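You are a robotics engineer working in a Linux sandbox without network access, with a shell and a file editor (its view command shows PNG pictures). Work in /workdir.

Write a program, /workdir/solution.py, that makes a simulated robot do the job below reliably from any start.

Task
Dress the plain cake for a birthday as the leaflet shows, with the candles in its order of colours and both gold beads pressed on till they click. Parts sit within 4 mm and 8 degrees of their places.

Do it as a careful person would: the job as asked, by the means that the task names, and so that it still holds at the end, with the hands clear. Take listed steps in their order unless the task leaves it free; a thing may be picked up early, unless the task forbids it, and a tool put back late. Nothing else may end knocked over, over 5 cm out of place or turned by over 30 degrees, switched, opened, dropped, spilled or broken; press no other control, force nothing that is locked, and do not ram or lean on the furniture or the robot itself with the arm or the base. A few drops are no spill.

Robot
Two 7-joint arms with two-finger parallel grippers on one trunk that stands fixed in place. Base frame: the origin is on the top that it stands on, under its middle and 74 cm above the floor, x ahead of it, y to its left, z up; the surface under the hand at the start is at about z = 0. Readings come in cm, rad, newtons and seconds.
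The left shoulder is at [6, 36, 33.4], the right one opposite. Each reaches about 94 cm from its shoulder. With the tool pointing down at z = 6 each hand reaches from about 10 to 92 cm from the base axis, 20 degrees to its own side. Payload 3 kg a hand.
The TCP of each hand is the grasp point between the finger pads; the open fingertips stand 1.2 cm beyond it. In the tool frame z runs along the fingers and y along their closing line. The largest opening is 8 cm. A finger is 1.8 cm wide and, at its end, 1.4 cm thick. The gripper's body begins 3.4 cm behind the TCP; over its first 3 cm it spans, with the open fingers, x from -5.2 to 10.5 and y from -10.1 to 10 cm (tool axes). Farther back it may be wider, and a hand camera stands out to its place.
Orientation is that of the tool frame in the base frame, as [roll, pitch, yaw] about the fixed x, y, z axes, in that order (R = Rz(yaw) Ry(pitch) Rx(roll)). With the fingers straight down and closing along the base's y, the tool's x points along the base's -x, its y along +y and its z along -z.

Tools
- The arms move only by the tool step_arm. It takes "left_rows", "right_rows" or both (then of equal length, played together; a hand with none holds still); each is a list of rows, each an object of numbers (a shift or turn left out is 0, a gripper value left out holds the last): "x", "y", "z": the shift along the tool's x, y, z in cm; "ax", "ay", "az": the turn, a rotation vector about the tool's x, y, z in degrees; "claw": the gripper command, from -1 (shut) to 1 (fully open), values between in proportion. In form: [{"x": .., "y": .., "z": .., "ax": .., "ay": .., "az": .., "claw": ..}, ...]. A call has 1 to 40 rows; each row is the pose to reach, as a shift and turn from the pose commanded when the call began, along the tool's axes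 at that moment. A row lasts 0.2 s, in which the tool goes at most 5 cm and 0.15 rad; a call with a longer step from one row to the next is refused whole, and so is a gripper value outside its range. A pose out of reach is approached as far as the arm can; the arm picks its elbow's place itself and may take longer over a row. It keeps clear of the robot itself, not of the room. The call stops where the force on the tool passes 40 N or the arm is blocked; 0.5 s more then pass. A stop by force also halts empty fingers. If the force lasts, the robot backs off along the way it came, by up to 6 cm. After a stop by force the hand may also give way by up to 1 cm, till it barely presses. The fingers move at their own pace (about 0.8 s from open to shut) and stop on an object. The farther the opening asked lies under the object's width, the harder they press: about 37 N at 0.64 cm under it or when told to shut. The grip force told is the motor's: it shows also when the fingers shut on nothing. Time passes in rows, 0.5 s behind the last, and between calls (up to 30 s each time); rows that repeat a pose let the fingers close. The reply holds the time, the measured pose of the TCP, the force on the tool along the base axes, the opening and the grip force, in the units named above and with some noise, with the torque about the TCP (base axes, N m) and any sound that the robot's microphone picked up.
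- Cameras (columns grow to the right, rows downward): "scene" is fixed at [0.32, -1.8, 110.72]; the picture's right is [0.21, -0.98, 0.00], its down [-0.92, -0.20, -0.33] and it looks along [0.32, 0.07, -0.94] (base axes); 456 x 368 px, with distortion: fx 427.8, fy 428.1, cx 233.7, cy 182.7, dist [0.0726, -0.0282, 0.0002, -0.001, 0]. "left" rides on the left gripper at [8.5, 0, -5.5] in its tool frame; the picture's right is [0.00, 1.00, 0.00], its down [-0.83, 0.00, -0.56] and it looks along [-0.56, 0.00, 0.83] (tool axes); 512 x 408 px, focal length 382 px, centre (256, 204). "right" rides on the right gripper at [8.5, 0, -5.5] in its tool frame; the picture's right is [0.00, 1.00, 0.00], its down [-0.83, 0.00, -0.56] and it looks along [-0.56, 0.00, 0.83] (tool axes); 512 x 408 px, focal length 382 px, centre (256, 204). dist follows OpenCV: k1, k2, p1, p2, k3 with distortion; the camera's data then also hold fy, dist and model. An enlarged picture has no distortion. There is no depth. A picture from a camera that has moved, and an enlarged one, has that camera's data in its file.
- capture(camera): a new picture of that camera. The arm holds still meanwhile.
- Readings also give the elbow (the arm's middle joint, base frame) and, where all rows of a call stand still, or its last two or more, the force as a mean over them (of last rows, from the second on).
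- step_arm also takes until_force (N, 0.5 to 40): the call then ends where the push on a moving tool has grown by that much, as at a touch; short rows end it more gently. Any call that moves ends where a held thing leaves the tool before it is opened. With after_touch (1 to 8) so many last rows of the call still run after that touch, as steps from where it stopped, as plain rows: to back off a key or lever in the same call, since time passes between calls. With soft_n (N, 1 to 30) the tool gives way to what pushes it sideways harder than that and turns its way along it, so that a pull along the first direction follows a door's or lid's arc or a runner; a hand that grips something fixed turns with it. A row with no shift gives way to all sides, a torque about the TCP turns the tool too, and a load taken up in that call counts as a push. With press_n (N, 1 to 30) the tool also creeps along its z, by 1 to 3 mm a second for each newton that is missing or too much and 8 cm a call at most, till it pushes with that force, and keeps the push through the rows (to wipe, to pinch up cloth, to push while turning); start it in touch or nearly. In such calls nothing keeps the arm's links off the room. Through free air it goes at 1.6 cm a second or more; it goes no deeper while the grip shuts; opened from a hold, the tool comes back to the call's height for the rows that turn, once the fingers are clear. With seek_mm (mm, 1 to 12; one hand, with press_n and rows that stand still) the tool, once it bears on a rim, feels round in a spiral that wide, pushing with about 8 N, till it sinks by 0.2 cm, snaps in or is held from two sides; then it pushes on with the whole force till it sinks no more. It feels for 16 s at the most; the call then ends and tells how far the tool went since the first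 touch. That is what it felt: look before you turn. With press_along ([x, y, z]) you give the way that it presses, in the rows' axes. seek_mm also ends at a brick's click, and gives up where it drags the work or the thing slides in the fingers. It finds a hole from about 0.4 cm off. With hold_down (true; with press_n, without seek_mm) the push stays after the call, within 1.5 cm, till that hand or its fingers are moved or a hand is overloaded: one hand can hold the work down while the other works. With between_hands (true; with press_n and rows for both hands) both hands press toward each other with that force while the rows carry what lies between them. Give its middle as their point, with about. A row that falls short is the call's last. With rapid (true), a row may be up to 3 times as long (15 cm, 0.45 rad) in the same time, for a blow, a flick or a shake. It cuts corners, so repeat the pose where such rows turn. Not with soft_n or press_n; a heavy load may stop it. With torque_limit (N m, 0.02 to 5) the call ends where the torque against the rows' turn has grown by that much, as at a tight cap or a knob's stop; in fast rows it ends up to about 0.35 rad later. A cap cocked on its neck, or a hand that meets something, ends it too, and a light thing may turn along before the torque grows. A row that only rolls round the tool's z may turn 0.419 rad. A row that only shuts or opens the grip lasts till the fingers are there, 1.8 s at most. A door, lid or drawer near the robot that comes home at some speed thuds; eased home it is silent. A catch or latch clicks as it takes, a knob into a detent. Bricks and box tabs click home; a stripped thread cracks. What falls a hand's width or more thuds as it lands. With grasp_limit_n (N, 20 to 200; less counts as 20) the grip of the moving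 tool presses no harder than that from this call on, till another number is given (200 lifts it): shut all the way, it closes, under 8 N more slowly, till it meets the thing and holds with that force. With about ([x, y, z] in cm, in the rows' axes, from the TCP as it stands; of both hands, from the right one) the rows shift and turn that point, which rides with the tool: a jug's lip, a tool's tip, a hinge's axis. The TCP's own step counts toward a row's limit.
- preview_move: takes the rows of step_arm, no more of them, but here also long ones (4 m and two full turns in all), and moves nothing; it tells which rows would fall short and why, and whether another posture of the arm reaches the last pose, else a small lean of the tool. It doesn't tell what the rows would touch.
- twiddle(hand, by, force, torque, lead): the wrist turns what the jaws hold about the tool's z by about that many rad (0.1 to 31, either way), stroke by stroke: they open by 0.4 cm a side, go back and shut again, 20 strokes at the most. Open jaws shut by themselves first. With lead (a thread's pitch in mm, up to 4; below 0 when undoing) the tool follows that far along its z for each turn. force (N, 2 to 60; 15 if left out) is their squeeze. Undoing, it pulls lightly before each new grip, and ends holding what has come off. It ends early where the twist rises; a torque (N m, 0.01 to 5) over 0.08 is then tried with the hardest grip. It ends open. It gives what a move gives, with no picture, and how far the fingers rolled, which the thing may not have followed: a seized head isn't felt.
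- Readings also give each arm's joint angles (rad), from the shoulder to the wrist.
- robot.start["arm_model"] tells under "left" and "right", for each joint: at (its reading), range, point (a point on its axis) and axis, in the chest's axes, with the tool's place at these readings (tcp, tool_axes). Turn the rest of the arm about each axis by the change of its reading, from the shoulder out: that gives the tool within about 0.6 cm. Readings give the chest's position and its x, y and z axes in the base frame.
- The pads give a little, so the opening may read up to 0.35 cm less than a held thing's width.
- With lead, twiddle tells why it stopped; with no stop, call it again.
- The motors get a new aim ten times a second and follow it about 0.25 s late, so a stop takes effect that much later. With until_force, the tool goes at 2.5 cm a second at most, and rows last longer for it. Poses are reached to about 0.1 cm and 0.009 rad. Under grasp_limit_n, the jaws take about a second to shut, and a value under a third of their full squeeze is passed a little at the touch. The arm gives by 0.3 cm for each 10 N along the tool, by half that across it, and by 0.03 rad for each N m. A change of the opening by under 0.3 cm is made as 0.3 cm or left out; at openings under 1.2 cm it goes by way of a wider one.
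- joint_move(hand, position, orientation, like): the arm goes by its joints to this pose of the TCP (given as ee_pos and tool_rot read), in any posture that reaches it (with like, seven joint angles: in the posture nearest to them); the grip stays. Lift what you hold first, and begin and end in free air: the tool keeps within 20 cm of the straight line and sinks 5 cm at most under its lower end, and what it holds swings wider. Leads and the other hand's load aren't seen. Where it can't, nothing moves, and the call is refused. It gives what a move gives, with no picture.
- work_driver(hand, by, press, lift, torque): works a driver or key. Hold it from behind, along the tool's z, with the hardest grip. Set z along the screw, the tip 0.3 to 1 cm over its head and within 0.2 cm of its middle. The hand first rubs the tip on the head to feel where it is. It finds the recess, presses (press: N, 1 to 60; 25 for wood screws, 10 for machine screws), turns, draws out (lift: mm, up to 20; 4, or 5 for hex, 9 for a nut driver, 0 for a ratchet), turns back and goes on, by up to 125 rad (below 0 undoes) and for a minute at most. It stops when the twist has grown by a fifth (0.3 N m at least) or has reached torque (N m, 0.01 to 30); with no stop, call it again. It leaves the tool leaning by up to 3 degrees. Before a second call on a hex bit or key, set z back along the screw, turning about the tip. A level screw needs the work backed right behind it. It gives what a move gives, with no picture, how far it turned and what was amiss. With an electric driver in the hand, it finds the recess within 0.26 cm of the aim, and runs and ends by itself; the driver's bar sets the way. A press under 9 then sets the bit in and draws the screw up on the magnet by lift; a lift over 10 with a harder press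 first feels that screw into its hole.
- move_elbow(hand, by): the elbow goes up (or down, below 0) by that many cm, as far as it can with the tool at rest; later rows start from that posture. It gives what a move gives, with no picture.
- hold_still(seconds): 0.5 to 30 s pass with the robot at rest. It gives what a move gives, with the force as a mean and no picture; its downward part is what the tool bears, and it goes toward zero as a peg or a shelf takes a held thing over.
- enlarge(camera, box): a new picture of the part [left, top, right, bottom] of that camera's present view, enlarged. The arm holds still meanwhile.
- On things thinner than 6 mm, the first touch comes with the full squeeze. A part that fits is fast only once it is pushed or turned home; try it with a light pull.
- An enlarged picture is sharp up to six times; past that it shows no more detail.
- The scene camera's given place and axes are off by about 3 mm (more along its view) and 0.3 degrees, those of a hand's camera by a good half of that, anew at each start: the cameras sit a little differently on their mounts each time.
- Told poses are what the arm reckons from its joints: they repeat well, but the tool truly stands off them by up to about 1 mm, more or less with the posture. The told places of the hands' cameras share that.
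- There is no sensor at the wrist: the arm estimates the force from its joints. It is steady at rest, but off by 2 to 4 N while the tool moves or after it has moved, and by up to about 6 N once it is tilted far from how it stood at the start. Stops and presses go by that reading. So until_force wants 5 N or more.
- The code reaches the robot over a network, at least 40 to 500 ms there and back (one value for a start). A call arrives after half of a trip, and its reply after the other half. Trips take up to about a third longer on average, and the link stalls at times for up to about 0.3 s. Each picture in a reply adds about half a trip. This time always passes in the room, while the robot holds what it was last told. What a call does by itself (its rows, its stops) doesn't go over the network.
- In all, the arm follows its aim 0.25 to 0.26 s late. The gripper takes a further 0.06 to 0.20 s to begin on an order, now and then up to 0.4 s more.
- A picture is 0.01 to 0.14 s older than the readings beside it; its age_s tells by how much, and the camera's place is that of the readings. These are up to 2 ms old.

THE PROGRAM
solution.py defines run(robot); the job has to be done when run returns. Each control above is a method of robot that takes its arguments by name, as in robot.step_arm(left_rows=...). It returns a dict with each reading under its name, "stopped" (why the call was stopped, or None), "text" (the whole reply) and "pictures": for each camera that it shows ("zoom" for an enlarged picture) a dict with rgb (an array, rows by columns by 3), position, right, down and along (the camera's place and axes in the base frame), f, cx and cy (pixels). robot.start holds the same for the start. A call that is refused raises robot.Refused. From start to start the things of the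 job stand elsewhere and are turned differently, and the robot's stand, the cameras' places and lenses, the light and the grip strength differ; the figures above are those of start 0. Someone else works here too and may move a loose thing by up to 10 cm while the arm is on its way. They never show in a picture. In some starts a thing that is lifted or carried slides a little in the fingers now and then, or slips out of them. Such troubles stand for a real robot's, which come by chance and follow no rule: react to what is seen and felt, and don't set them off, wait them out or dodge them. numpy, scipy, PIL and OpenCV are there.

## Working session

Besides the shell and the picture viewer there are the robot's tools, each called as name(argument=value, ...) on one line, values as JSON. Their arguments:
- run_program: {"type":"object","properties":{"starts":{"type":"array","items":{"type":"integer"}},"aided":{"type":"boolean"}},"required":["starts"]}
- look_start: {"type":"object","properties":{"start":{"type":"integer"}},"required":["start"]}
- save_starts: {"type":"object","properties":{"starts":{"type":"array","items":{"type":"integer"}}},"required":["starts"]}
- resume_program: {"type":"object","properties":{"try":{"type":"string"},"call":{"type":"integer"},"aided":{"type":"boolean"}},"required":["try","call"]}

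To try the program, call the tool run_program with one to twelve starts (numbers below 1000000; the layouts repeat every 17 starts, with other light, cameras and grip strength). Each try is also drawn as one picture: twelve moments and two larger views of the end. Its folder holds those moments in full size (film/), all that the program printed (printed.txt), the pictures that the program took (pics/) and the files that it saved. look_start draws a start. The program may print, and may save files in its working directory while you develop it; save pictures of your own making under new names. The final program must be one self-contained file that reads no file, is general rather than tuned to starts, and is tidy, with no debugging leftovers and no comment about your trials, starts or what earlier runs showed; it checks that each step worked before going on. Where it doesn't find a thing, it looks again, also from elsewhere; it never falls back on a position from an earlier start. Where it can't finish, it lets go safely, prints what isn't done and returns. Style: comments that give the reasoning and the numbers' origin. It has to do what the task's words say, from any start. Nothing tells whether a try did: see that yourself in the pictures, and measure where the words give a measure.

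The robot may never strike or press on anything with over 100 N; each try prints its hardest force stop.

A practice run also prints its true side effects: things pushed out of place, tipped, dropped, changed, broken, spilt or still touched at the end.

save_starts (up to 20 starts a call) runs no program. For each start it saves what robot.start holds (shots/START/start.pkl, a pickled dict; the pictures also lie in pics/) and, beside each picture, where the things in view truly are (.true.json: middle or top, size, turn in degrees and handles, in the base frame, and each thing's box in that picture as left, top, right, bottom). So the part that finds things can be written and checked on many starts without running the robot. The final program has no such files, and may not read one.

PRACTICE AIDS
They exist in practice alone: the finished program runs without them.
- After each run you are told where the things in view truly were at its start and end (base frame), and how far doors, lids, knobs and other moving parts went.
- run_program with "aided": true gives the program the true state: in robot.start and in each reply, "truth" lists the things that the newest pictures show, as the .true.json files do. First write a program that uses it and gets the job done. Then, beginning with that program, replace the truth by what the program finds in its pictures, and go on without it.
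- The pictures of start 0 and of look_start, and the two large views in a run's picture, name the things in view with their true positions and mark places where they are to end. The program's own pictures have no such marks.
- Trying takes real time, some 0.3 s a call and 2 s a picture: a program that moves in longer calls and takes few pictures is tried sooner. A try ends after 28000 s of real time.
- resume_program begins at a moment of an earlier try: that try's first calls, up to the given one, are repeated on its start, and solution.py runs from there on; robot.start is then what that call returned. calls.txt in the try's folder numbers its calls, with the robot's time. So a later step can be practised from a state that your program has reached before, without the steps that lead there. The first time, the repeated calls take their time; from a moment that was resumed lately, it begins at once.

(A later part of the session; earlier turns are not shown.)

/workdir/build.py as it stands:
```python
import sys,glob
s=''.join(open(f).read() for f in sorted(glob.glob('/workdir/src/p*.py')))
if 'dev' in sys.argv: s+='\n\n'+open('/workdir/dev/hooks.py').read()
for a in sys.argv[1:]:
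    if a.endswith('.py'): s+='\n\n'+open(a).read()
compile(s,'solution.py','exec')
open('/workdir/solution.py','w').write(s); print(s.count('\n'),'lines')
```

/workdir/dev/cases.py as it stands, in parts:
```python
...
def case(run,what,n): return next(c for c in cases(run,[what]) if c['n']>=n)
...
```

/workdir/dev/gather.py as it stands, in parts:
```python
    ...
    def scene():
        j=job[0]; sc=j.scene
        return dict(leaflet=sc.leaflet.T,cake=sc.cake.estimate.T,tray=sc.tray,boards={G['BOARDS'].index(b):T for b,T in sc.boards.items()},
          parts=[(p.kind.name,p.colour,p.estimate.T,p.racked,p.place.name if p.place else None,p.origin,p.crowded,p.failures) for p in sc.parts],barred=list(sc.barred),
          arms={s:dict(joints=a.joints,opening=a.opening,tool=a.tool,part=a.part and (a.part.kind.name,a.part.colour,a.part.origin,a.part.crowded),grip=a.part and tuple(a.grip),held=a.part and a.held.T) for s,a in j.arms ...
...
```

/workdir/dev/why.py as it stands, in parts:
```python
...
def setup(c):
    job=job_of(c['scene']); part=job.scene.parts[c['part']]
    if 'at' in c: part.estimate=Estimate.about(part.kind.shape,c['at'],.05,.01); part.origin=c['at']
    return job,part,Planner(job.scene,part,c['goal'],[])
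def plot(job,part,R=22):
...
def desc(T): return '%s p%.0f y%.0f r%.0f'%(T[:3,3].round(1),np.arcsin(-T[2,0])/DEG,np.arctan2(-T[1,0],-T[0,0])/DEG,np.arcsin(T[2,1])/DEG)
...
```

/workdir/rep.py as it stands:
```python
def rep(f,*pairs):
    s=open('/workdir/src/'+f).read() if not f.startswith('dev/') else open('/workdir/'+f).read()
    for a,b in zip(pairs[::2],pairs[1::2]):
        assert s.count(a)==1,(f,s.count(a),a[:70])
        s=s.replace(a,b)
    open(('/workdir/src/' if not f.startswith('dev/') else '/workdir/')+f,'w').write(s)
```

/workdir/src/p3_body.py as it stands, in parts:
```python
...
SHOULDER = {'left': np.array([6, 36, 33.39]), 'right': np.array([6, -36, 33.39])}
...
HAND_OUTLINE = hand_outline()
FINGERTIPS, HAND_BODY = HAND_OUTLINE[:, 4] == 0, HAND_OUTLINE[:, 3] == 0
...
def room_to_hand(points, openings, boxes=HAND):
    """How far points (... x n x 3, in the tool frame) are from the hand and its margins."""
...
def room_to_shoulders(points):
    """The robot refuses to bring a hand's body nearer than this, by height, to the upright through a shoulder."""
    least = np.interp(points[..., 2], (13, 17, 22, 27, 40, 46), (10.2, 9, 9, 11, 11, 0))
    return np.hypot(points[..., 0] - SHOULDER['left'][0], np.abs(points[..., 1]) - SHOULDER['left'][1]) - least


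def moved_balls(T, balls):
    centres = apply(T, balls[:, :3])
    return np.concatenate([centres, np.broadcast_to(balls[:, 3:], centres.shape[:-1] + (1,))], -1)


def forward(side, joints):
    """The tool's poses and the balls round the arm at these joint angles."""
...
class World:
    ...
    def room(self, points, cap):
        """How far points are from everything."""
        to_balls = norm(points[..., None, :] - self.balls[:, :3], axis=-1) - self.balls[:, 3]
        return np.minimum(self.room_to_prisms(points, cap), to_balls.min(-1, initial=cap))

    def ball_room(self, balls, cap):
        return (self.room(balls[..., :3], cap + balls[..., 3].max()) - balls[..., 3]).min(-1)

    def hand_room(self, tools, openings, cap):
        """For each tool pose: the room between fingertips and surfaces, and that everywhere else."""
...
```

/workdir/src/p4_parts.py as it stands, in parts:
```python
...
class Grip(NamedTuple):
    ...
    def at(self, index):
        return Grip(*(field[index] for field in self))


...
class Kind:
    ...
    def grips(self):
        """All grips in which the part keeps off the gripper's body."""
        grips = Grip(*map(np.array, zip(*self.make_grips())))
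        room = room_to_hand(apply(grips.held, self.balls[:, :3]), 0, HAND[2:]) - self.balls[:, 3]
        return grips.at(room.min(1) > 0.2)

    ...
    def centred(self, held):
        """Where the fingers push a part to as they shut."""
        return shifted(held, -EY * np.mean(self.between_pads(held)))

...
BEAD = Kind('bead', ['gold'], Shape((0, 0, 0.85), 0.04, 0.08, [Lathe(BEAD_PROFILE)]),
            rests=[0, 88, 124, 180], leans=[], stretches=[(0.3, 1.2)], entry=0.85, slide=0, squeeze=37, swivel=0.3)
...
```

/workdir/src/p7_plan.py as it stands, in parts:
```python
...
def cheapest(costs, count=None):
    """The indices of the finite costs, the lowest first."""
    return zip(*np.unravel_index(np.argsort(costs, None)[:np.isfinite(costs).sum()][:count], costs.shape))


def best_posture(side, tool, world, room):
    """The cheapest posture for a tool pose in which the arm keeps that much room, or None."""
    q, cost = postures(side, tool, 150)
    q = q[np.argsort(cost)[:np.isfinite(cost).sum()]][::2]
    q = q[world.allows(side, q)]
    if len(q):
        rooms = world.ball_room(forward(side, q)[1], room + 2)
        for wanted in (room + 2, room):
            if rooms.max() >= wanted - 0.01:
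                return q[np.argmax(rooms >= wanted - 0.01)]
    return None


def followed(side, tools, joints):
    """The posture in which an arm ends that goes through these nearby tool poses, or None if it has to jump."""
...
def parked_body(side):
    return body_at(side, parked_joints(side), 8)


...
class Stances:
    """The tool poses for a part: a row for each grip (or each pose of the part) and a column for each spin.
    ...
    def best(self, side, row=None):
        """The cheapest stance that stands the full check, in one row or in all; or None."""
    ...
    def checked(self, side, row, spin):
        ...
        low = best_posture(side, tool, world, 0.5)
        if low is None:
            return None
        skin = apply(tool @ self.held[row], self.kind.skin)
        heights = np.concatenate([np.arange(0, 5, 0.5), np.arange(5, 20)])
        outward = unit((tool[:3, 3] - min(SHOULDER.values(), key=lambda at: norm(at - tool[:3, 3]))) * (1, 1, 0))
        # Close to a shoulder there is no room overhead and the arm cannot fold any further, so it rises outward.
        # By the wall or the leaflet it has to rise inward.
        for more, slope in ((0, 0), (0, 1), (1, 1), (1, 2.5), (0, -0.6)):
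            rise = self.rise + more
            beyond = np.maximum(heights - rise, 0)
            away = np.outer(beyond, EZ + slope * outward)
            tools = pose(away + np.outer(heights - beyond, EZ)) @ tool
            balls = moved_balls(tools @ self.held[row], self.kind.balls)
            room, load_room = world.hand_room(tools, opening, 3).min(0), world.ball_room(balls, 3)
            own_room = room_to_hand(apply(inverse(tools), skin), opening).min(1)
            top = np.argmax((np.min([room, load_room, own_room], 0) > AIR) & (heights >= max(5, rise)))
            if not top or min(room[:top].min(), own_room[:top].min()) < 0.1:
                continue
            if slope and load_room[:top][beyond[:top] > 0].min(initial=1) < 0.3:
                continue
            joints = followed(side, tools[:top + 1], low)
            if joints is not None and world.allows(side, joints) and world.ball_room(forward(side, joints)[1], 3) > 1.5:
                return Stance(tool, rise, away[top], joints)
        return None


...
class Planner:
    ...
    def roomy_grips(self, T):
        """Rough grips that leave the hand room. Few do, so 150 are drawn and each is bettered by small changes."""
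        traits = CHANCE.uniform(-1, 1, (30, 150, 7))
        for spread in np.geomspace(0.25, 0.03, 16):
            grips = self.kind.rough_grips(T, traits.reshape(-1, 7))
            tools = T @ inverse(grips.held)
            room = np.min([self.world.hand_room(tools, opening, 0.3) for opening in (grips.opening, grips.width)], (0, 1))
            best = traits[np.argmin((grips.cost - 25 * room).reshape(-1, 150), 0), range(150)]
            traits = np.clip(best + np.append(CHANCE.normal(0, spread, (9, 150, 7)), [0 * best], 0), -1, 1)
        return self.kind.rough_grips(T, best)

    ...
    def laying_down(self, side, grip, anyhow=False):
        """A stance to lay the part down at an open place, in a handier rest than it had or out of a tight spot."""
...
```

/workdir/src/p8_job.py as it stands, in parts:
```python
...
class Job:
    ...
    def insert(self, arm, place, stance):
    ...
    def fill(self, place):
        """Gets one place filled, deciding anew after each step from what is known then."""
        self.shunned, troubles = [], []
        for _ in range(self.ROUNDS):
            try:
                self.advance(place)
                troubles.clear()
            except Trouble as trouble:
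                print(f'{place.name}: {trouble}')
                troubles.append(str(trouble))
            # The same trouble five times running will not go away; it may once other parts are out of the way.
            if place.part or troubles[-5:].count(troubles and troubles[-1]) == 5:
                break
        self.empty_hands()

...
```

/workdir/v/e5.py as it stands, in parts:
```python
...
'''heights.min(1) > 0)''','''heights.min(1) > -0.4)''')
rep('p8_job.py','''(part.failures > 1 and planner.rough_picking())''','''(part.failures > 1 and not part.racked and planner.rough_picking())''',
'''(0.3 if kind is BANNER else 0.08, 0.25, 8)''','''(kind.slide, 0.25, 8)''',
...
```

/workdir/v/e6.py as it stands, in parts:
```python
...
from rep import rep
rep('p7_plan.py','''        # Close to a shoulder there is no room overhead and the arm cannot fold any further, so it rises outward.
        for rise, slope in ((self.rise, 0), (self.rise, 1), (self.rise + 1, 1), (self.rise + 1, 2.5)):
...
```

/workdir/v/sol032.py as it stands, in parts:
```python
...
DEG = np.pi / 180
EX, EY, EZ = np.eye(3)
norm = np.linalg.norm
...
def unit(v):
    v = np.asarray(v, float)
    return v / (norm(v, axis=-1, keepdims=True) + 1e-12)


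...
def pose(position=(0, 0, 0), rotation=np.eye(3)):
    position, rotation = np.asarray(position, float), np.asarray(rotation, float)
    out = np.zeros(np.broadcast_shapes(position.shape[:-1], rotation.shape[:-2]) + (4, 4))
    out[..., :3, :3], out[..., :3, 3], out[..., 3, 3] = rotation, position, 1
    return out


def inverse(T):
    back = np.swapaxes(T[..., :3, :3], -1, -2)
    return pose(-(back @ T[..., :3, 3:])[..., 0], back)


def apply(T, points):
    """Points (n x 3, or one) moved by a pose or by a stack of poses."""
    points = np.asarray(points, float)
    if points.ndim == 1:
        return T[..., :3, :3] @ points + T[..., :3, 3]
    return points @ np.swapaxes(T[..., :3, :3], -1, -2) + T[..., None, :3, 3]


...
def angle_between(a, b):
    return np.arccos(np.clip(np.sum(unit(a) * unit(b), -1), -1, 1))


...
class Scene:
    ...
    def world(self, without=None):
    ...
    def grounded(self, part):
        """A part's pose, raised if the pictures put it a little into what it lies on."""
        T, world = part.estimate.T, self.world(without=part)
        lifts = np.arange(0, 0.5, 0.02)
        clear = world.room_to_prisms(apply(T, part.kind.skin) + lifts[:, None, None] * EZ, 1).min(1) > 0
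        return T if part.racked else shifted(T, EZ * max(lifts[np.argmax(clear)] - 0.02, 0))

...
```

```bash
cd /workdir; cat > v/g3.py <<'E'
import sys; sys.path.insert(0,'/workdir/dev')
from why import *
c=case('032_start4','picking',994)
job,part,pl=setup(c); T=job.scene.grounded(part); print(T[:3,3], angle_between(T[:3,2],EZ)/DEG)
for p in pl.world.prisms: print(p.low,p.high)
g=pl.roomy_grips(T); st=Stances(pl.world,BEAD,T,g,1.5); room=pl.world.hand_room(st.tools[:,0],g.opening,2)
for i in np.argsort(-room.min(0))[:5]:
    tool=st.tools[i,0]; opening=g.opening[i]; print(desc(tool),g.held[i,:3,3],room[:,i],'cost %.1f'%g.cost[i],opening)
    skin = apply(tool @ st.held[i], BEAD.skin)
    heights = np.concatenate([np.arange(0, 5, 0.5), np.arange(5, 20)])
    outward = unit((tool[:3, 3] - min(SHOULDER.values(), key=lambda at: norm(at - tool[:3, 3]))) * (1, 1, 0))
    for more,slope in ((0,0),(0,1)):
        rise=1.5+more
        beyond = np.maximum(heights - rise, 0)
        away = np.outer(beyond, EZ + slope * outward)
        tools = pose(away + np.outer(heights - beyond, EZ)) @ tool
        balls = moved_balls(tools @ st.held[i], BEAD.balls)
        print('  room',pl.world.hand_room(tools, opening, 3).min(0)); print('  load',pl.world.ball_room(balls, 3)); print('  own ',room_to_hand(apply(inverse(tools), skin), opening).min(1))
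cv2.imwrite('/workdir/v/p.png',plot(job,part))
E
python3 v/g3.py
```

```text
[ 10.21 -25.27   0.  ] 0.0006280693432087295
[-10.   26.2   0. ] [ 7.  45.8  3. ]
[-10.   28.6   0. ] [13.4 43.4 10. ]
[ 0. 30.  0.] [12. 42. 26.]
[-10.  -45.8   0. ] [  7.  -26.2   3. ]
[-10.  -43.4   0. ] [ 13.4 -28.6  10. ]
[  0. -42.   0.] [ 12. -30.  26.]
[-5.5 -5.5  0. ] [5.5 5.5 9. ]
[-11.  -3.   7.] [ 8.4  3.  11.5]
[-3. -3.  0.] [  3.   3. 115.]
[  65.24 -150.      0.  ] [ 95.24 150.   150.  ]
[22.12 44.95  0.02] [39.04 59.97  4.02]
[23.12 45.95  0.02] [38.04 58.97  4.82]
[ 43.53 -15.82  -8.09] [76.35 29.04 27.62]
[ 12.56 -11.66   0.  ] [31.36  7.14  7.5 ]
[ 10.16 -14.06   0.  ] [33.76  9.54  0.5 ]
[17.57 13.97 -0.08] [41.59 38.99  0.73]
[32.07 15.47  0.72] [35.09 37.47  3.13]
[22.07 15.48  0.72] [25.09 37.48  3.12]
[ 17.45 -46.89  -0.11] [ 42.17 -21.2    0.7 ]
[ 34.99 -44.88   0.69] [ 38.63 -22.8    3.1 ]
[  9.2 -23.5   1.6] p34 y-138 r0 [0.53 2.   1.63] [0.14 0.16] cost 5.7 6.395655568057734
  room [ 0.14  0.25  0.25  0.25  0.25  0.25  0.25  0.25  0.25  0.25  0.29  0.51  0.51  0.76  1.06  1.36  1.45  1.45  1.45  1.4   1.    0.6   0.2  -0.2  -0.55]
  load [-0.25  0.25  0.75  1.25  1.75  2.25  2.56  2.68  2.86  3.    3.    3.    3.    3.    3.    3.    3.    3.    3.    3.    3.    3.    3.    3.    3.  ]
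  own  [ 0.35  0.36  0.41  0.67  0.94  1.32  1.75  2.22  2.69  3.16  3.63  4.59  5.57  6.55  7.54  8.53  9.52 10.51 11.51 12.5  13.5  14.5  15.5  16.49 17.49]
  room [ 0.14  0.25  0.25  0.25  0.75  1.2   0.7   0.21 -0.29 -0.76 -0.9  -1.13 -0.92 -0.73 -0.87 -0.87 -0.87 -0.81 -0.12  1.07  1.7   1.61  1.6   1.89  1.82]
  load [-0.25  0.25  0.75  1.25  1.75  2.25  2.75  3.    3.    3.    3.    3.    3.    3.    3.    3.    3.    3.    3.    3.    3.    3.    3.    3.    3.  ]
  own  [ 0.35  0.36  0.41  0.67  0.92  1.42  2.    2.63  3.27  3.92  4.57  5.86  7.16  8.5   9.85 11.22 12.59 13.97 15.36 16.75 18.14 19.53 20.93 22.33 23.73]
[ 12.4 -25.    1.9] p34 y-87 r0 [ 0.9  -2.23  1.65] [0.24 0.11] cost 6.2 6.827130087893013
  room [ 0.11  0.11  0.11  0.11  0.11  0.11  0.11  0.11  0.11  0.11  0.21  0.43  0.44  0.74  1.04  1.31  1.31  1.31  1.31  1.17  0.77  0.37 -0.03 -0.43 -0.69]
  load [-0.25  0.25  0.75  1.25  1.75  2.25  2.56  2.68  2.86  3.    3.    3.    3.    3.    3.    3.    3.    3.    3.    3.    3.    3.    3.    3.    3.  ]
  own  [ 0.35  0.35  0.41  0.67  1.    1.44  1.9   2.38  2.85  3.32  3.8   4.78  5.76  6.74  7.73  8.73  9.72 10.72 11.71 12.71 13.7  14.7  15.7  16.7  17.7 ]
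  room [ 0.11  0.11  0.11  0.11  0.61  1.11  1.2   1.08  0.84  0.36 -0.05 -0.52 -0.72 -1.12 -1.45 -1.29 -0.95 -0.95 -0.86 -0.95 -0.72 -0.6   0.1  -0.02  0.1 ]
  load [-0.25  0.25  0.75  1.25  1.75  2.25  2.75  3.    3.    3.    3.    3.    3.    3.    3.    3.    3.    3.    3.    3.    3.    3.    3.    3.    3.  ]
  own  [ 0.35  0.35  0.41  0.67  0.96  1.47  2.03  2.66  3.3   3.94  4.59  5.89  7.19  8.52  9.87 11.24 12.61 13.99 15.38 16.77 18.17 19.56 20.96 22.36 23.75]
[  9.6 -23.3   1.6] p30 y-141 r0 [0.18 1.91 1.74] [0.1  0.13] cost 5.5 6.18959129313435
  room [ 0.1   0.13  0.13  0.13  0.13  0.13  0.13  0.13  0.13  0.13  0.13  0.25  0.25  0.47  0.77  1.07  1.33  1.33  1.33  1.15  0.96  0.56  0.16 -0.24 -0.64]
  load [-0.25  0.25  0.75  1.25  1.75  2.25  2.56  2.68  2.86  3.    3.    3.    3.    3.    3.    3.    3.    3.    3.    3.    3.    3.    3.    3.    3.  ]
  own  [ 0.35  0.36  0.46  0.72  1.02  1.36  1.77  2.22  2.69  3.16  3.64  4.59  5.55  6.53  7.51  8.5   9.49 10.48 11.48 12.47 13.46 14.46 15.46 16.45 17.45]
  room [ 0.1   0.13  0.13  0.13  0.63  1.05  0.83  0.33 -0.17 -0.44 -0.75 -0.95 -0.49 -0.27 -0.87 -0.87 -0.87 -0.72  0.08  0.92  0.85  0.7   0.95  1.19  1.6 ]
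  load [-0.25  0.25  0.75  1.25  1.75  2.25  2.75  3.    3.    3.    3.    3.    3.    3.    3.    3.    3.    3.    3.    3.    3.    3.    3.    3.    3.  ]
  own  [ 0.35  0.36  0.46  0.72  1.02  1.53  2.11  2.74  3.38  4.01  4.65  5.93  7.22  8.54  9.88 11.24 12.61 13.99 15.37 16.76 18.16 19.55 20.95 22.35 23.75]
[ 10.6 -24.7   1.7] p34 y-115 r0 [ 0.4  -0.1   1.75] [0.17 0.1 ] cost 1.9 2.5708977757493487
  room [ 0.1   0.12  0.12  0.12  0.12  0.12  0.12  0.12  0.12  0.12  0.17  0.47  0.77  1.07  1.32  1.32  1.32  1.32  1.32  1.26  0.86  0.46  0.06 -0.34 -0.68]
  load [-0.25  0.25  0.75  1.25  1.75  2.25  2.56  2.68  2.86  3.    3.    3.    3.    3.    3.    3.    3.    3.    3.    3.    3.    3.    3.    3.    3.  ]
  own  [ 0.35  0.36  0.45  0.71  1.    1.36  1.79  2.25  2.72  3.19  3.67  4.62  5.6   6.58  7.56  8.55  9.54 10.54 11.53 12.53 13.52 14.52 15.51 16.51 17.51]
  room [ 0.1   0.12  0.12  0.12  0.62  1.11  0.61  0.11 -0.39 -0.85 -0.88 -1.09 -0.7  -0.72 -0.57 -0.51 -0.64 -0.9  -0.29  0.49  0.23  0.37  0.51  0.48  1.47]
  load [-0.25  0.25  0.75  1.25  1.75  2.25  2.75  3.    3.    3.    3.    3.    3.    3.    3.    3.    3.    3.    3.    3.    3.    3.    3.    3.    3.  ]
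  own  [ 0.35  0.36  0.45  0.71  1.22  1.82  2.48  3.14  3.8   4.46  5.13  6.49  7.86  9.23 10.61 12.   13.39 14.79 16.19 17.59 19.   20.4  21.81 23.22 24.63]
[ 12.  -24.4   1.6] p33 y-85 r1 [ 0.26 -1.88  1.7 ] [0.05 0.23] cost 5.4 6.104719890583159
  room [ 0.05  0.23  0.23  0.23  0.23  0.23  0.23  0.23  0.23  0.23  0.23  0.53  0.62  0.82  1.12  1.42  1.43  1.43  1.43  1.43  1.03  0.63  0.23 -0.17 -0.57]
  load [-0.25  0.25  0.75  1.25  1.75  2.25  2.56  2.68  2.86  3.    3.    3.    3.    3.    3.    3.    3.    3.    3.    3.    3.    3.    3.    3.    3.  ]
  own  [ 0.35  0.35  0.42  0.68  0.96  1.3   1.71  2.17  2.64  3.11  3.58  4.54  5.5   6.48  7.47  8.46  9.45 10.44 11.43 12.43 13.42 14.42 15.42 16.41 17.41]
  room [ 0.05  0.23  0.23  0.23  0.73  0.83  0.66  0.58  0.49  0.41  0.33  0.02 -0.55 -0.17 -0.73 -0.95 -0.95 -0.95 -0.95 -0.95 -0.84 -0.48 -0.42 -0.4   0.07]
  load [-0.25  0.25  0.75  1.25  1.75  2.25  2.75  3.    3.    3.    3.    3.    3.    3.    3.    3.    3.    3.    3.    3.    3.    3.    3.    3.    3.  ]
  own  [ 0.35  0.35  0.42  0.68  0.97  1.49  2.07  2.71  3.35  4.    4.64  5.93  7.23  8.55  9.9  11.26 12.63 14.01 15.39 16.78 18.18 19.57 20.97 22.37 23.77]
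```

View /workdir/v/p.png

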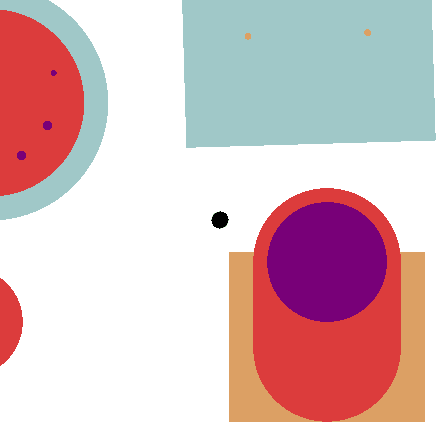

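```bash
cd /workdir; ls runs | tail -50; ls shots | head -80
```

```text
014_start29
014_start30
014_start31
014_start32
014_start33
015_start34
015_start36
015_start37
015_start41
015_start44
015_start45
017_start34
019_start36
019_start37
019_start41
019_start45
020_start4
021_start4
022_start4
023_start0
024_start0
025_start0
026_start0
027_start0
028_start0
029_start0
029_start12
029_start7
030_start1
030_start2
030_start3
030_start4
030_start5
030_start6
030_start7
030_start8
031_start4
032_start10
032_start11
032_start13
032_start14
032_start15
032_start16
032_start2
032_start4
032_start9
033_start4
034_start13
035_start13
035_start30
0
1
10
100
101
102
103
104
105
106
107
108
109
11
110
111
112
113
114
115
116
117
118
119
12
120
121
122
123
124
125
126
127
128
129
13
130
131
132
133
134
135
136
137
138
139
14
15
16
2
3
4
5
6
7
8
9
```

```bash
cd /workdir; cat > v/e1.py <<'E'
import sys; sys.path.insert(0,'/workdir')
from rep import rep
rep('p7_plan.py', "((0, 0), (0, 1), (1, 1), (1, 2.5), (0, -0.6))", "((0, 0), (0, 1), (1, 1), (1, 2.5), (0, -0.6), (4, 0.3), (8, 0.7))")
E
python3 v/e1.py; python3 v/g2.py; cd dev; python3 why.py 032_start4:994
```

```text
[ 10.21 -25.27   0.  ]
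[  9.2 -23.5   1.6] p34 y-138 r0 [0.53 2.   1.63] [0.14 0.16] cost 5.7 [('left', '0.8', 'not top or |urn Stance('), ('right', 'inf', 'low is None')]
[ 12.4 -25.    1.9] p34 y-87 r0 [ 0.9  -2.23  1.65] [0.24 0.11] cost 6.2 [('left', '1.1', 'low is None'), ('right', 'inf', 'low is None')]
[  9.6 -23.3   1.6] p30 y-141 r0 [0.18 1.91 1.74] [0.1  0.13] cost 5.5 [('left', '0.8', 'not top or |urn Stance('), ('right', 'inf', 'low is None')]
[ 10.6 -24.7   1.7] p34 y-115 r0 [ 0.4  -0.1   1.75] [0.17 0.1 ] cost 1.9 [('left', '0.9', 'not top or |urn Stance('), ('right', 'inf', 'low is None')]
[ 12.  -24.4   1.6] p33 y-85 r1 [ 0.26 -1.88  1.7 ] [0.05 0.23] cost 5.4 [('left', '1.1', 'low is None'), ('right', 'inf', 'low is None')]
[  8.5 -23.2   1.7] p33 y-132 r0 [0.65 2.64 1.67] [0.23 0.27] cost 6.9 [('left', '0.9', 'not top or |urn Stance('), ('right', 'inf', 'low is None')]
[  9.6 -23.4   1.7] p33 y-141 r0 [0.34 1.8  1.76] [0.17 0.24] cost 5.3 [('left', '0.8', 'not top or |urn Stance('), ('right', 'inf', 'low is None')]
[  8.7 -23.5   1.6] p34 y-130 r-0 [0.59 2.29 1.57] [0.13 0.15] cost 6.3 [('left', '0.9', 'not top or |urn Stance('), ('right', 'inf', 'low is None')]
[ 12.8 -25.    2.3] p37 y-89 r5 [ 1.21 -2.79  1.71] [0.39 0.13] cost 7.5 [('left', '1.9', 'low is None'), ('right', 'inf', 'low is None')]
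[ 10.5 -24.6   1.6] p34 y-113 r-0 [ 0.26 -0.04  1.73] [0.09 0.14] cost 1.8 [('left', '0.9', 'not top or |urn Stance('), ('right', 'inf', 'low is None')]
[  9.2 -23.2   1.7] p31 y-139 r-0 [0.4  2.28 1.78] [0.24 0.22] cost 6.3 [('left', '0.8', 'not top or |urn Stance('), ('right', 'inf', 'low is None')]
[  9.5 -23.7   1.6] p34 y-138 r-0 [0.48 1.57 1.65] [0.14 0.09] cost 4.8 [('left', '0.8', 'not top or |urn Stance('), ('right', 'inf', 'low is None')]
[  9.1 -23.3   1.6] p31 y-135 r0 [0.25 2.15 1.69] [0.09 0.09] cost 6.0 [('left', '0.8', 'not top or |urn Stance('), ('right', 'inf', 'low is None')]
[  8.5 -23.3   1.6] p34 y-137 r-0 [0.8  2.6  1.36] [0.07 0.09] cost 6.6 [('left', '0.8', 'not top or |urn Stance('), ('right', 'inf', 'low is None')]
[  8.5 -23.3   1.6] p33 y-136 r-1 [0.75 2.64 1.39] [0.04 0.07] cost 7.1 [('left', '0.8', 'not top or |urn Stance('), ('right', 'inf', 'low is None')]
032_start4 994 bead [ 10.2 -25.3   0.9] tilt 0 crowded True places [[49.0, 39.0], [49.0, -27.0], [49.0, -39.0], [37.0, -12.0], [37.0, 6.0]]
  proper 348 tips 1328 hand 0 {'left': 0, 'right': 0} left {}; right {}; 
  rough 150 tips 32 hand 1 {'left': 1, 'right': 0} left {'not top or |urn Stance(': 1}; right {}; 
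  plan None 8s
```

```bash
cd /workdir; cat > v/g4.py <<'E'
import sys; sys.path.insert(0,'/workdir/dev')
from why import *
c=case('032_start4','picking',994)
job,part,pl=setup(c); T=job.scene.grounded(part)
for it in range(5):
    t0=time.time(); grips=pl.roomy_grips(T); picks=Stances(pl.world,BEAD,T,grips,1.5); print('draw %.1fs'%(time.time()-t0))
    for s, g in cheapest(np.array([picks.costs[side][:, 0] + grips.cost for side in SHOULDER])):
        side, grip = list(SHOULDER)[s], grips.at(g)
        shut = grip._replace(held=BEAD.centred(grip.held))
        pushed = apply(picks.tools[g, 0] @ np.linspace(grip.held, shut.held, 4), BEAD.skin)
        touching = (pl.world.room(pushed + EZ * 0.15, 1) <= 0).mean(1)
        st=picks.best(side,g)
        print(side,desc(picks.tools[g,0]),grip.held[:3,3],touching,st and (st.rise,st.away),st and bool(pl.laying_down(side,shut)))
E
python3 v/g4.py
```

```text
draw 7.8s
left [  9.2 -23.5   1.6] p34 y-138 r0 [0.53 2.   1.63] [0. 0. 0. 0.] None None
draw 7.8s
left [  9.6 -23.4   1.7] p33 y-141 r0 [0.34 1.8  1.76] [0. 0. 0. 0.] None None
left [  8.5 -23.2   1.7] p33 y-132 r0 [0.65 2.64 1.67] [0. 0. 0. 0.] None None
left [  8.7 -23.5   1.6] p34 y-130 r-0 [0.59 2.29 1.57] [0. 0. 0. 0.] None None
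left [ 12.8 -25.    2.3] p37 y-89 r5 [ 1.21 -2.79  1.71] [0. 0. 0. 0.] None None
draw 7.7s
left [  9.2 -23.2   1.7] p31 y-139 r-0 [0.4  2.28 1.78] [0. 0. 0. 0.] None None
draw 7.8s
left [ 12.4 -24.8   1.8] p35 y-84 r-0 [ 0.78 -2.19  1.65] [0. 0. 0. 0.] None None
left [ 12.4 -25.    1.8] p35 y-88 r-0 [ 0.88 -2.24  1.55] [0. 0. 0. 0.] None None
left [  8.3 -23.3   1.7] p33 y-135 r1 [0.9  2.68 1.54] [0. 0. 0. 0.] None None
draw 7.7s
```

```bash
cd /workdir; cat > v/g3.py <<'E'
import sys; sys.path.insert(0,'/workdir/dev')
from why import *
c=case('032_start4','picking',994)
job,part,pl=setup(c); T=job.scene.grounded(part)
g=pl.roomy_grips(T); st=Stances(pl.world,BEAD,T,g,1.5); room=pl.world.hand_room(st.tools[:,0],g.opening,2)
side='left'; world=pl.world+parked_body('right')
for i in np.argsort(-room.min(0))[[0,3]]:
    tool=st.tools[i,0]; opening=g.opening[i]; print(desc(tool),g.held[i,:3,3],room[:,i],'cost %.1f'%g.cost[i],opening)
    low=best_posture(side,tool,world,.5); print(low, world.room(forward(side,low)[1][:,:3],15)-forward(side,low)[1][:,3]); print(forward(side,low)[1])
    heights = np.concatenate([np.arange(0, 5, 0.5), np.arange(5, 20)])
    outward = unit((tool[:3, 3] - min(SHOULDER.values(), key=lambda at: norm(at - tool[:3, 3]))) * (1, 1, 0))
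    for more,slope in ((4,.3),(8,.7)):
        rise=1.5+more
        beyond = np.maximum(heights - rise, 0)
        away = np.outer(beyond, EZ + slope * outward)
        tools = pose(away + np.outer(heights - beyond, EZ)) @ tool
        print('  room',pl.world.hand_room(tools, opening, 3).min(0))
        pts=apply(tools,HAND_OUTLINE[:,:3]); print('  keep',room_to_shoulders(pts[:,HAND_BODY]).min(1))
        j=followed(side,tools,low); print(j, j is not None and world.ball_room(forward(side,j)[1],3))
E
python3 v/g3.py; grep -n "FIXTURES" -A12 src/p6_scene.py | head -50
```

```text
[  9.2 -23.5   1.6] p34 y-138 r0 [0.53 2.   1.63] [0.14 0.16] cost 5.7 6.395655568057734
[ 1.12  0.71  0.4   2.05  1.21  0.26 -2.19] [5.99 7.5  6.   4.85 4.1  4.07 0.95 3.82 2.49 4.41]
[[ 12.57  22.48  50.8    7.  ]
 [ 13.81  16.35  52.18   7.5 ]
 [ 14.65  10.85  52.35   9.  ]
 [ 14.83  -0.84  46.75   7.  ]
 [ 13.27  -4.75  38.79   7.  ]
 [ 11.71  -8.67  30.84   7.5 ]
 [ 10.51  -8.78  19.36   7.  ]
 [  9.31 -17.59  23.93   7.  ]
 [ 18.26 -15.36  19.64   6.  ]
 [ 15.76 -17.6   14.66   5.5 ]]
  room [0.14 0.25 0.25 0.25 0.25 0.25 0.25 0.25 0.25 0.25 0.29 0.63 0.86 1.35 1.89 2.44 2.98 3.   2.92 3.   3.   3.   3.   3.   3.  ]
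  keep [0.25 0.25 0.25 0.25 0.25 0.25 0.25 0.25 0.25 0.25 0.29 0.63 0.86 1.35 1.89 2.44 2.98 3.29 3.54 3.79 3.85 3.75 3.65 3.55 3.5 ]
[ 1.01  0.15  0.44  2.33  0.95  0.53 -1.79] 1.0900492684047869
  room [0.14 0.25 0.25 0.25 0.25 0.25 0.25 0.25 0.25 0.25 0.29 0.51 0.51 0.76 1.06 1.63 2.49 3.   2.73 2.44 2.28 2.2  2.3  2.88 2.94]
  keep [0.25 0.25 0.25 0.25 0.25 0.25 0.25 0.25 0.25 0.25 0.29 0.51 0.51 0.76 1.06 1.63 2.49 3.12 3.71 4.31 4.85 5.15 5.45 5.75 6.02]
None False
[ 10.6 -24.7   1.7] p34 y-115 r0 [ 0.4  -0.1   1.75] [0.17 0.1 ] cost 1.9 2.5708977757493487
[ 0.75  0.97  0.85  2.08  0.97 -0.28 -1.84] [5.99 7.5  6.   8.   7.27 4.05 0.76 4.84 1.86 4.19]
[[ 19.83  23.08  46.46   7.  ]
 [ 21.87  17.05  47.14   7.5 ]
 [ 23.    11.6   46.89   9.  ]
 [ 21.35   0.    41.34   7.  ]
 [ 16.83  -3.89  34.6    7.  ]
 [ 12.3   -7.77  27.86   7.5 ]
 [  7.56  -8.11  17.34   7.  ]
 [  6.6  -16.43  22.8    7.  ]
 [ 15.82 -13.61  19.56   6.  ]
 [ 14.37 -16.68  14.61   5.5 ]]
  room [0.1  0.12 0.12 0.12 0.12 0.12 0.12 0.12 0.12 0.12 0.17 0.62 1.22 1.82 2.37 2.67 2.97 2.94 2.78 2.86 3.   3.   3.   3.   3.  ]
  keep [0.12 0.12 0.12 0.12 0.12 0.12 0.12 0.12 0.12 0.12 0.17 0.62 1.22 1.82 2.37 2.67 2.97 3.27 3.57 3.81 3.71 3.61 3.51 3.41 3.37]
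None False
  room [0.1  0.12 0.12 0.12 0.12 0.12 0.12 0.12 0.12 0.12 0.17 0.47 0.77 1.07 1.32 1.67 2.37 3.   2.58 2.29 2.18 2.17 2.25 2.78 3.  ]
  keep [0.12 0.12 0.12 0.12 0.12 0.12 0.12 0.12 0.12 0.12 0.17 0.47 0.77 1.07 1.32 1.67 2.37 3.07 3.77 4.41 4.71 5.   5.3  5.6  5.96]
None False
4:FIXTURES = World(
5-    [Prism(pose((6, y, 0)), *box) for y in (36, -36) for box in (
6-        ((-16, -9.8, 0), (1, 9.8, 3)), ((-16, -7.4, 0), (7.4, 7.4, 10), 7.4), ((-6, -6, 0), (6, 6, 26), 6))]
7-    + [Prism(np.eye(4), *box) for box in (((-5.5, -5.5, 0), (5.5, 5.5, 9), 5.5), ((-11, -3, 7), (8.4, 3, 11.5)),
8-                                          ((-3, -3, 0), (3, 3, 115), 3))],
9-    [(6, y, z, r) for y in (36, -36) for z, r in ((26, 8), (33.4, 10))])
10-
11-
12-def tints(rgb):
13-    logs = np.log(np.asarray(rgb, np.float32) + 6)
14-    return logs[..., :2] - logs[..., 1:]
15-
16-
--
151:        return FIXTURES + World(prisms, np.vstack(balls), self.barred)
152-
153-    def screens(self, without=None):
154-        out = [(part.kind.shape, part.estimate.T) for part in self.parts if part is not without]
155-        out += [(board.shape, T) for board, T in self.boards.items()]
156-        out += [(TRAY, self.tray)] if self.tray is not None else []
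157-        return out + ([(CAKE_BULK, self.cake.estimate.T)] if self.cake else [])
158-
159-    def is_taken(self, centre, without=None):
160-        return any(norm(part.estimate.centre - centre) < 1 for part in self.parts if part is not without)
161-
162-    def surface(self, place):
163-        """The point of the topmost surface at this x and y."""
--
248:                      if prism in FIXTURES.prisms or prism.high[2] > 3.5 and prism.half[2] != CAKE_TOP / 2])
249-        for share in np.linspace(0, 0.5, 12):
250-            covered |= tall.room_to_prisms(ground + share * (view.eye - ground), 1) < 0.5
251-        weight = np.where(covered, 0, 1.0)
252-        if self.cake:
253-            # The cake and its foil are full of gleams and pink, so they come last.
254-            for height in (0, 4, 8):
255-                level = view.eye + (ground - view.eye) * (view.eye[2] - height) / (view.eye[2] - 2)
256-                on_cake = norm((level - self.cake.estimate.centre)[:, :2], axis=1) < (9.6 if height else 12)
257-                weight[on_cake] = np.minimum(weight[on_cake], cake_weight)
258-        score *= cv2.resize(weight.reshape(rows.shape), score.shape[::-1], interpolation=cv2.INTER_NEAREST)
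259-        while True:
260-            for ball in np.vstack([part.balls() for part in self.parts] + [np.zeros((0, 4))]):
```

```bash
cd /workdir; cat > v/e1.py <<'E'
import sys; sys.path.insert(0,'/workdir')
from rep import rep
rep('p7_plan.py', "(0, -0.6), (4, 0.3), (8, 0.7))", "(0, -0.6), (4, 0.3))",
 "world.ball_room(forward(side, joints)[1], 3) > 1.5", "world.ball_room(forward(side, joints)[1], 3) > 1",
 "for wanted in (room + 2, room):", "for wanted in (room + 2, room + 1, room):",
 "np.geomspace(0.25, 0.03, 16)", "np.geomspace(0.25, 0.01, 24)",
 "(grips.cost - 25 * room)", "(grips.cost - 25 * room - 75 * np.minimum(room, 0.15))")
E
python3 v/e1.py; python3 v/g4.py
```

```text
draw 12.3s
left [ 12.4 -24.8   1.9] p35 y-85 r-1 [ 0.82 -2.16  1.72] [0. 0. 0. 0.] None None
left [ 11.9 -24.5   1.7] p34 y-83 r0 [ 0.48 -1.79  1.67] [0. 0. 0. 0.] None None
left [  8.9 -23.2   1.7] p32 y-138 r-0 [0.52 2.38 1.68] [0. 0. 0. 0.] None None
left [ 12.2 -24.6   1.9] p34 y-85 r2 [ 0.6  -2.16  1.75] [0. 0. 0. 0.] None None
left [  9.  -23.3   1.7] p32 y-139 r-0 [0.56 2.31 1.6 ] [0. 0. 0. 0.] None None
draw 12.4s
left [ 11.  -24.8   1.7] p34 y-110 r1 [ 0.38 -0.59  1.75] [0. 0. 0. 0.] None None
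left [  8.5 -23.2   1.8] p34 y-136 r0 [0.84 2.63 1.61] [0. 0. 0. 0.] None None
left [  8.3 -23.4   2. ] p35 y-136 r1 [1.16 2.67 1.63] [0. 0. 0. 0.] (5.5, array([0.29, 1.62, 5.5 ])) True
left [  9.1 -22.6   1.6] p25 y-139 r-0 [-0.13  2.7   1.84] [0. 0. 0. 0.] None None
right [  9.1 -22.6   1.6] p25 y-139 r-0 [-0.13  2.7   1.84] [0. 0. 0. 0.] None None
draw 12.2s
left [  9.6 -23.6   1.7] p34 y-138 r0 [0.4  1.68 1.75] [0. 0. 0. 0.] None None
left [  9.3 -23.3   1.7] p32 y-139 r0 [0.43 2.05 1.74] [0. 0. 0. 0.] None None
left [  8.4 -23.4   1.9] p34 y-136 r2 [1.11 2.53 1.68] [0. 0. 0. 0.] (5.5, array([0.31, 1.62, 5.5 ])) True
left [  8.9 -23.    1.8] p30 y-137 r-1 [0.37 2.54 1.78] [0. 0. 0. 0.] None None
left [  8.6 -23.2   1.7] p33 y-136 r-1 [0.72 2.59 1.54] [0. 0. 0. 0.] None None
left [  8.6 -23.1   1.7] p32 y-137 r-0 [0.6  2.64 1.58] [0. 0. 0. 0.] None None
left [  8.6 -23.5   1.7] p34 y-138 r1 [0.98 2.34 1.46] [0. 0. 0. 0.] (5.5, array([0.34, 1.61, 5.5 ])) True
draw 12.3s
left [  9.  -23.2   1.8] p33 y-138 r-0 [0.57 2.3  1.74] [0. 0. 0. 0.] None None
left [  9.3 -23.5   1.7] p34 y-138 r-0 [0.53 1.87 1.66] [0. 0. 0. 0.] None None
left [  8.7 -23.2   1.7] p32 y-135 r0 [0.54 2.55 1.64] [0. 0. 0. 0.] None None
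left [  8.8 -23.    1.7] p30 y-138 r-0 [0.43 2.59 1.69] [0. 0. 0. 0.] None None
left [  9.  -22.7   1.6] p26 y-137 r-0 [-0.05  2.7   1.83] [0. 0. 0. 0.] None None
left [  8.3 -23.4   1.7] p34 y-137 r1 [1.03 2.64 1.44] [0. 0. 0. 0.] (5.5, array([0.3 , 1.62, 5.5 ])) True
left [ 12.5 -25.2   2. ] p36 y-87 r-2 [ 1.21 -2.26  1.61] [0. 0. 0. 0.] None None
right [  9.  -22.7   1.6] p26 y-137 r-0 [-0.05  2.7   1.83] [0. 0. 0. 0.] None None
draw 11.9s
left [  9.1 -23.4   1.8] p34 y-139 r-0 [0.64 2.16 1.74] [0. 0. 0. 0.] None None
left [  9.7 -23.6   1.7] p34 y-142 r-0 [0.45 1.62 1.73] [0. 0. 0. 0.] None None
left [ 12.4 -24.8   1.7] p33 y-88 r0 [ 0.57 -2.25  1.6 ] [0. 0. 0. 0.] None None
```

```bash
cd /workdir; cat > v/e1.py <<'E'
import sys; sys.path.insert(0,'/workdir')
from rep import rep
rep('p8_job.py', """            except Trouble as trouble:
                print(f'{place.name}: {trouble}')""", """            except (Trouble, np.linalg.LinAlgError) as trouble:
                print(f'{place.name}: {trouble}')""")
E
python3 v/e1.py; python3 build.py dev; python3 -c "import solution"; cat dev/hooks.py
```

```text
2539 lines
# ---- DEV HOOKS
import time as _time, pickle as _pickle, traceback as _tb, sys as _sys
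np.set_printoptions(precision=2, suppress=True, linewidth=200)
class _D: t=0; n=0; rec=[]; f=None; depth=0; truth=[]; quiet=False
def _log(*a):
    if _D.f is None: _D.f=open('log.txt','w')
    print('%4d %5.0f %4.0f'%(_D.n,_D.t,_time.process_time()),' '*_D.depth+' '.join(str(x) for x in a),file=_D.f,flush=True)
class _Rec:
    def __init__(s,robot):
        s.robot,s.Refused,s.start=robot,robot.Refused,robot.start
        _D.rec.append(('start',{},robot.start))
    def __getattr__(s,name):
        def call(**k):
            _D.n+=1
            try: r=getattr(s.robot,name)(**k)
            except s.Refused as e:
                _D.rec.append((name,k,str(e))); _log('REFUSED',name,e); raise
            _D.t=r.get('time',_D.t)
            if r.get('truth'): _D.truth=r['truth']
            if r.get('stopped'): _log('STOPPED',name,r['stopped'])
            for l in r['text'].split('\n'):
                if 'heard' in l: _log('HEARD',l)
            _D.rec.append((name,k,{**r,'pictures':{c:{**p,'rgb':None} for c,p in r.get('pictures',{}).items()}}))
            return r
        return call
def _est(e): return '%s t%.0f s%.2f e%.1f'%(e.centre,angle_between(e.T[:3,2],EZ)/DEG,e.support,e.evidence)
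def _err(e):
    c=[t for t in _D.truth if 'centre' in t]
    if not c: return ''
    t=min(c,key=lambda t:norm(np.array(t['centre'])-e.centre)); d=e.centre-t['centre']
    return 'err %s t%s'%(d,t.get('tilt')) if norm(d)<3 else 'err ?'
def _wrap(cls,name,before=None,after=None):
    f=getattr(cls,name)
    def g(*a,**k):
        if before: _log(name,before(*a,**k)); _D.depth+=1
        try: r=f(*a,**k)
        except Trouble as e:
            if not getattr(e,'logged',0): _log('TROUBLE in',name,e); e.logged=1
            raise
        finally:
            if before: _D.depth-=1
        if after: _log(name,'->',after(r,*a,**k))
        return r
    setattr(cls,name,g)
def _tilt(T): return '%s p%.0f y%.0f'%(T[:3,3].round(1),angle_between(T[:3,2],-EZ)/DEG,np.arctan2(-T[1,0],-T[0,0])/DEG)
_wrap(Job,'fill',lambda s,p:'===== '+p.name)
_wrap(Job,'find_leaflet',lambda s:'',lambda r,s:(r,_est(s.scene.leaflet)))
_wrap(Job,'survey',lambda s:'',lambda r,s:(_est(s.scene.cake.estimate),len(s.scene.boards),[p.colour for p in s.scene.parts]))
_wrap(Job,'examine',None,lambda r,s,arm,spot,k,c:'%s %s %s'%(c,spot,[_est(p.estimate) for p in s.scene.parts[-1:] if norm((p.estimate.centre-spot)[:2])<3]))
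_wrap(Job,'study',lambda s,p:p.kind.name+' '+_est(p.estimate),lambda r,s,p:_est(p.estimate)+' '+_err(p.estimate))
_wrap(Job,'inspect',lambda s:'')
_wrap(Job,'pick',lambda s,p,pl:p.kind.name)
_wrap(Job,'go_look',None,lambda r,*a,**k:r.side+' '+_tilt(r.tool))
_wrap(Job,'see_load',None,lambda r,s,arm,*a:'%s s%.2f d%s a%.1f %s'%(r,arm.held.support,arm.held.centre-apply(arm.grip.held,arm.held.shape.centre),angle_between(arm.held.T[:3,2],arm.grip.held[:3,2])/DEG,_err(arm.held.moved(arm.tool))))
_wrap(Job,'hand_over',lambda s,g,m:g.side)
_wrap(Job,'lay_down',lambda s,a,st:a.side+' '+_tilt(st.tool))
_wrap(Job,'insert',lambda s,a,p,st:a.side+' '+_tilt(st.tool))
_wrap(Job,'press_bead',None,lambda r,s,arm,home:(r,arm.tool[2,3]-home[2,3]))
_wrap(Job,'push_home',None,lambda r,s,arm,k,home:(r,(arm.tool-home)[:3,3],arm.force))
_wrap(Job,'sits',None,lambda r,s,v,p,pl:(pl.name,r,_est(p.estimate),p.estimate.centre-apply(pl.goal(s.scene),p.kind.shape.centre),_err(p.estimate)))
_wrap(Planner,'picking',None,lambda r,s:r and '%s %s held %s a%.0f rise %s'%(r[0],_tilt(r[2].tool),r[1].held[:3,3],angle_between(r[1].held[:3,2],-EZ)/DEG,r[2].away))
_wrap(Arm,'shut_on',None,lambda r,s,p,g:'%.2f of %.2f'%(s.opening,g.width))
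_follow=Thing.follow
def _f(s,view,*a,**k):
    c=s.estimate.centre; r=_follow(s,view,*a,**k)
    _log('follow',getattr(getattr(s,'kind',0),'name','cake'),r,'d',s.estimate.centre-c,_est(s.estimate),_err(s.estimate) if hasattr(s,'kind') else ''); return r
Thing.follow=_f
_run=run
def run(robot):
    try: (globals().get('probe') or _run)(_Rec(robot))
    except Exception: _log(_tb.format_exc()); print(_tb.format_exc()[-500:])
    finally:
        _log('END')
        if not _D.quiet: _pickle.dump(_D.rec,open('rec.pkl','wb'))
```

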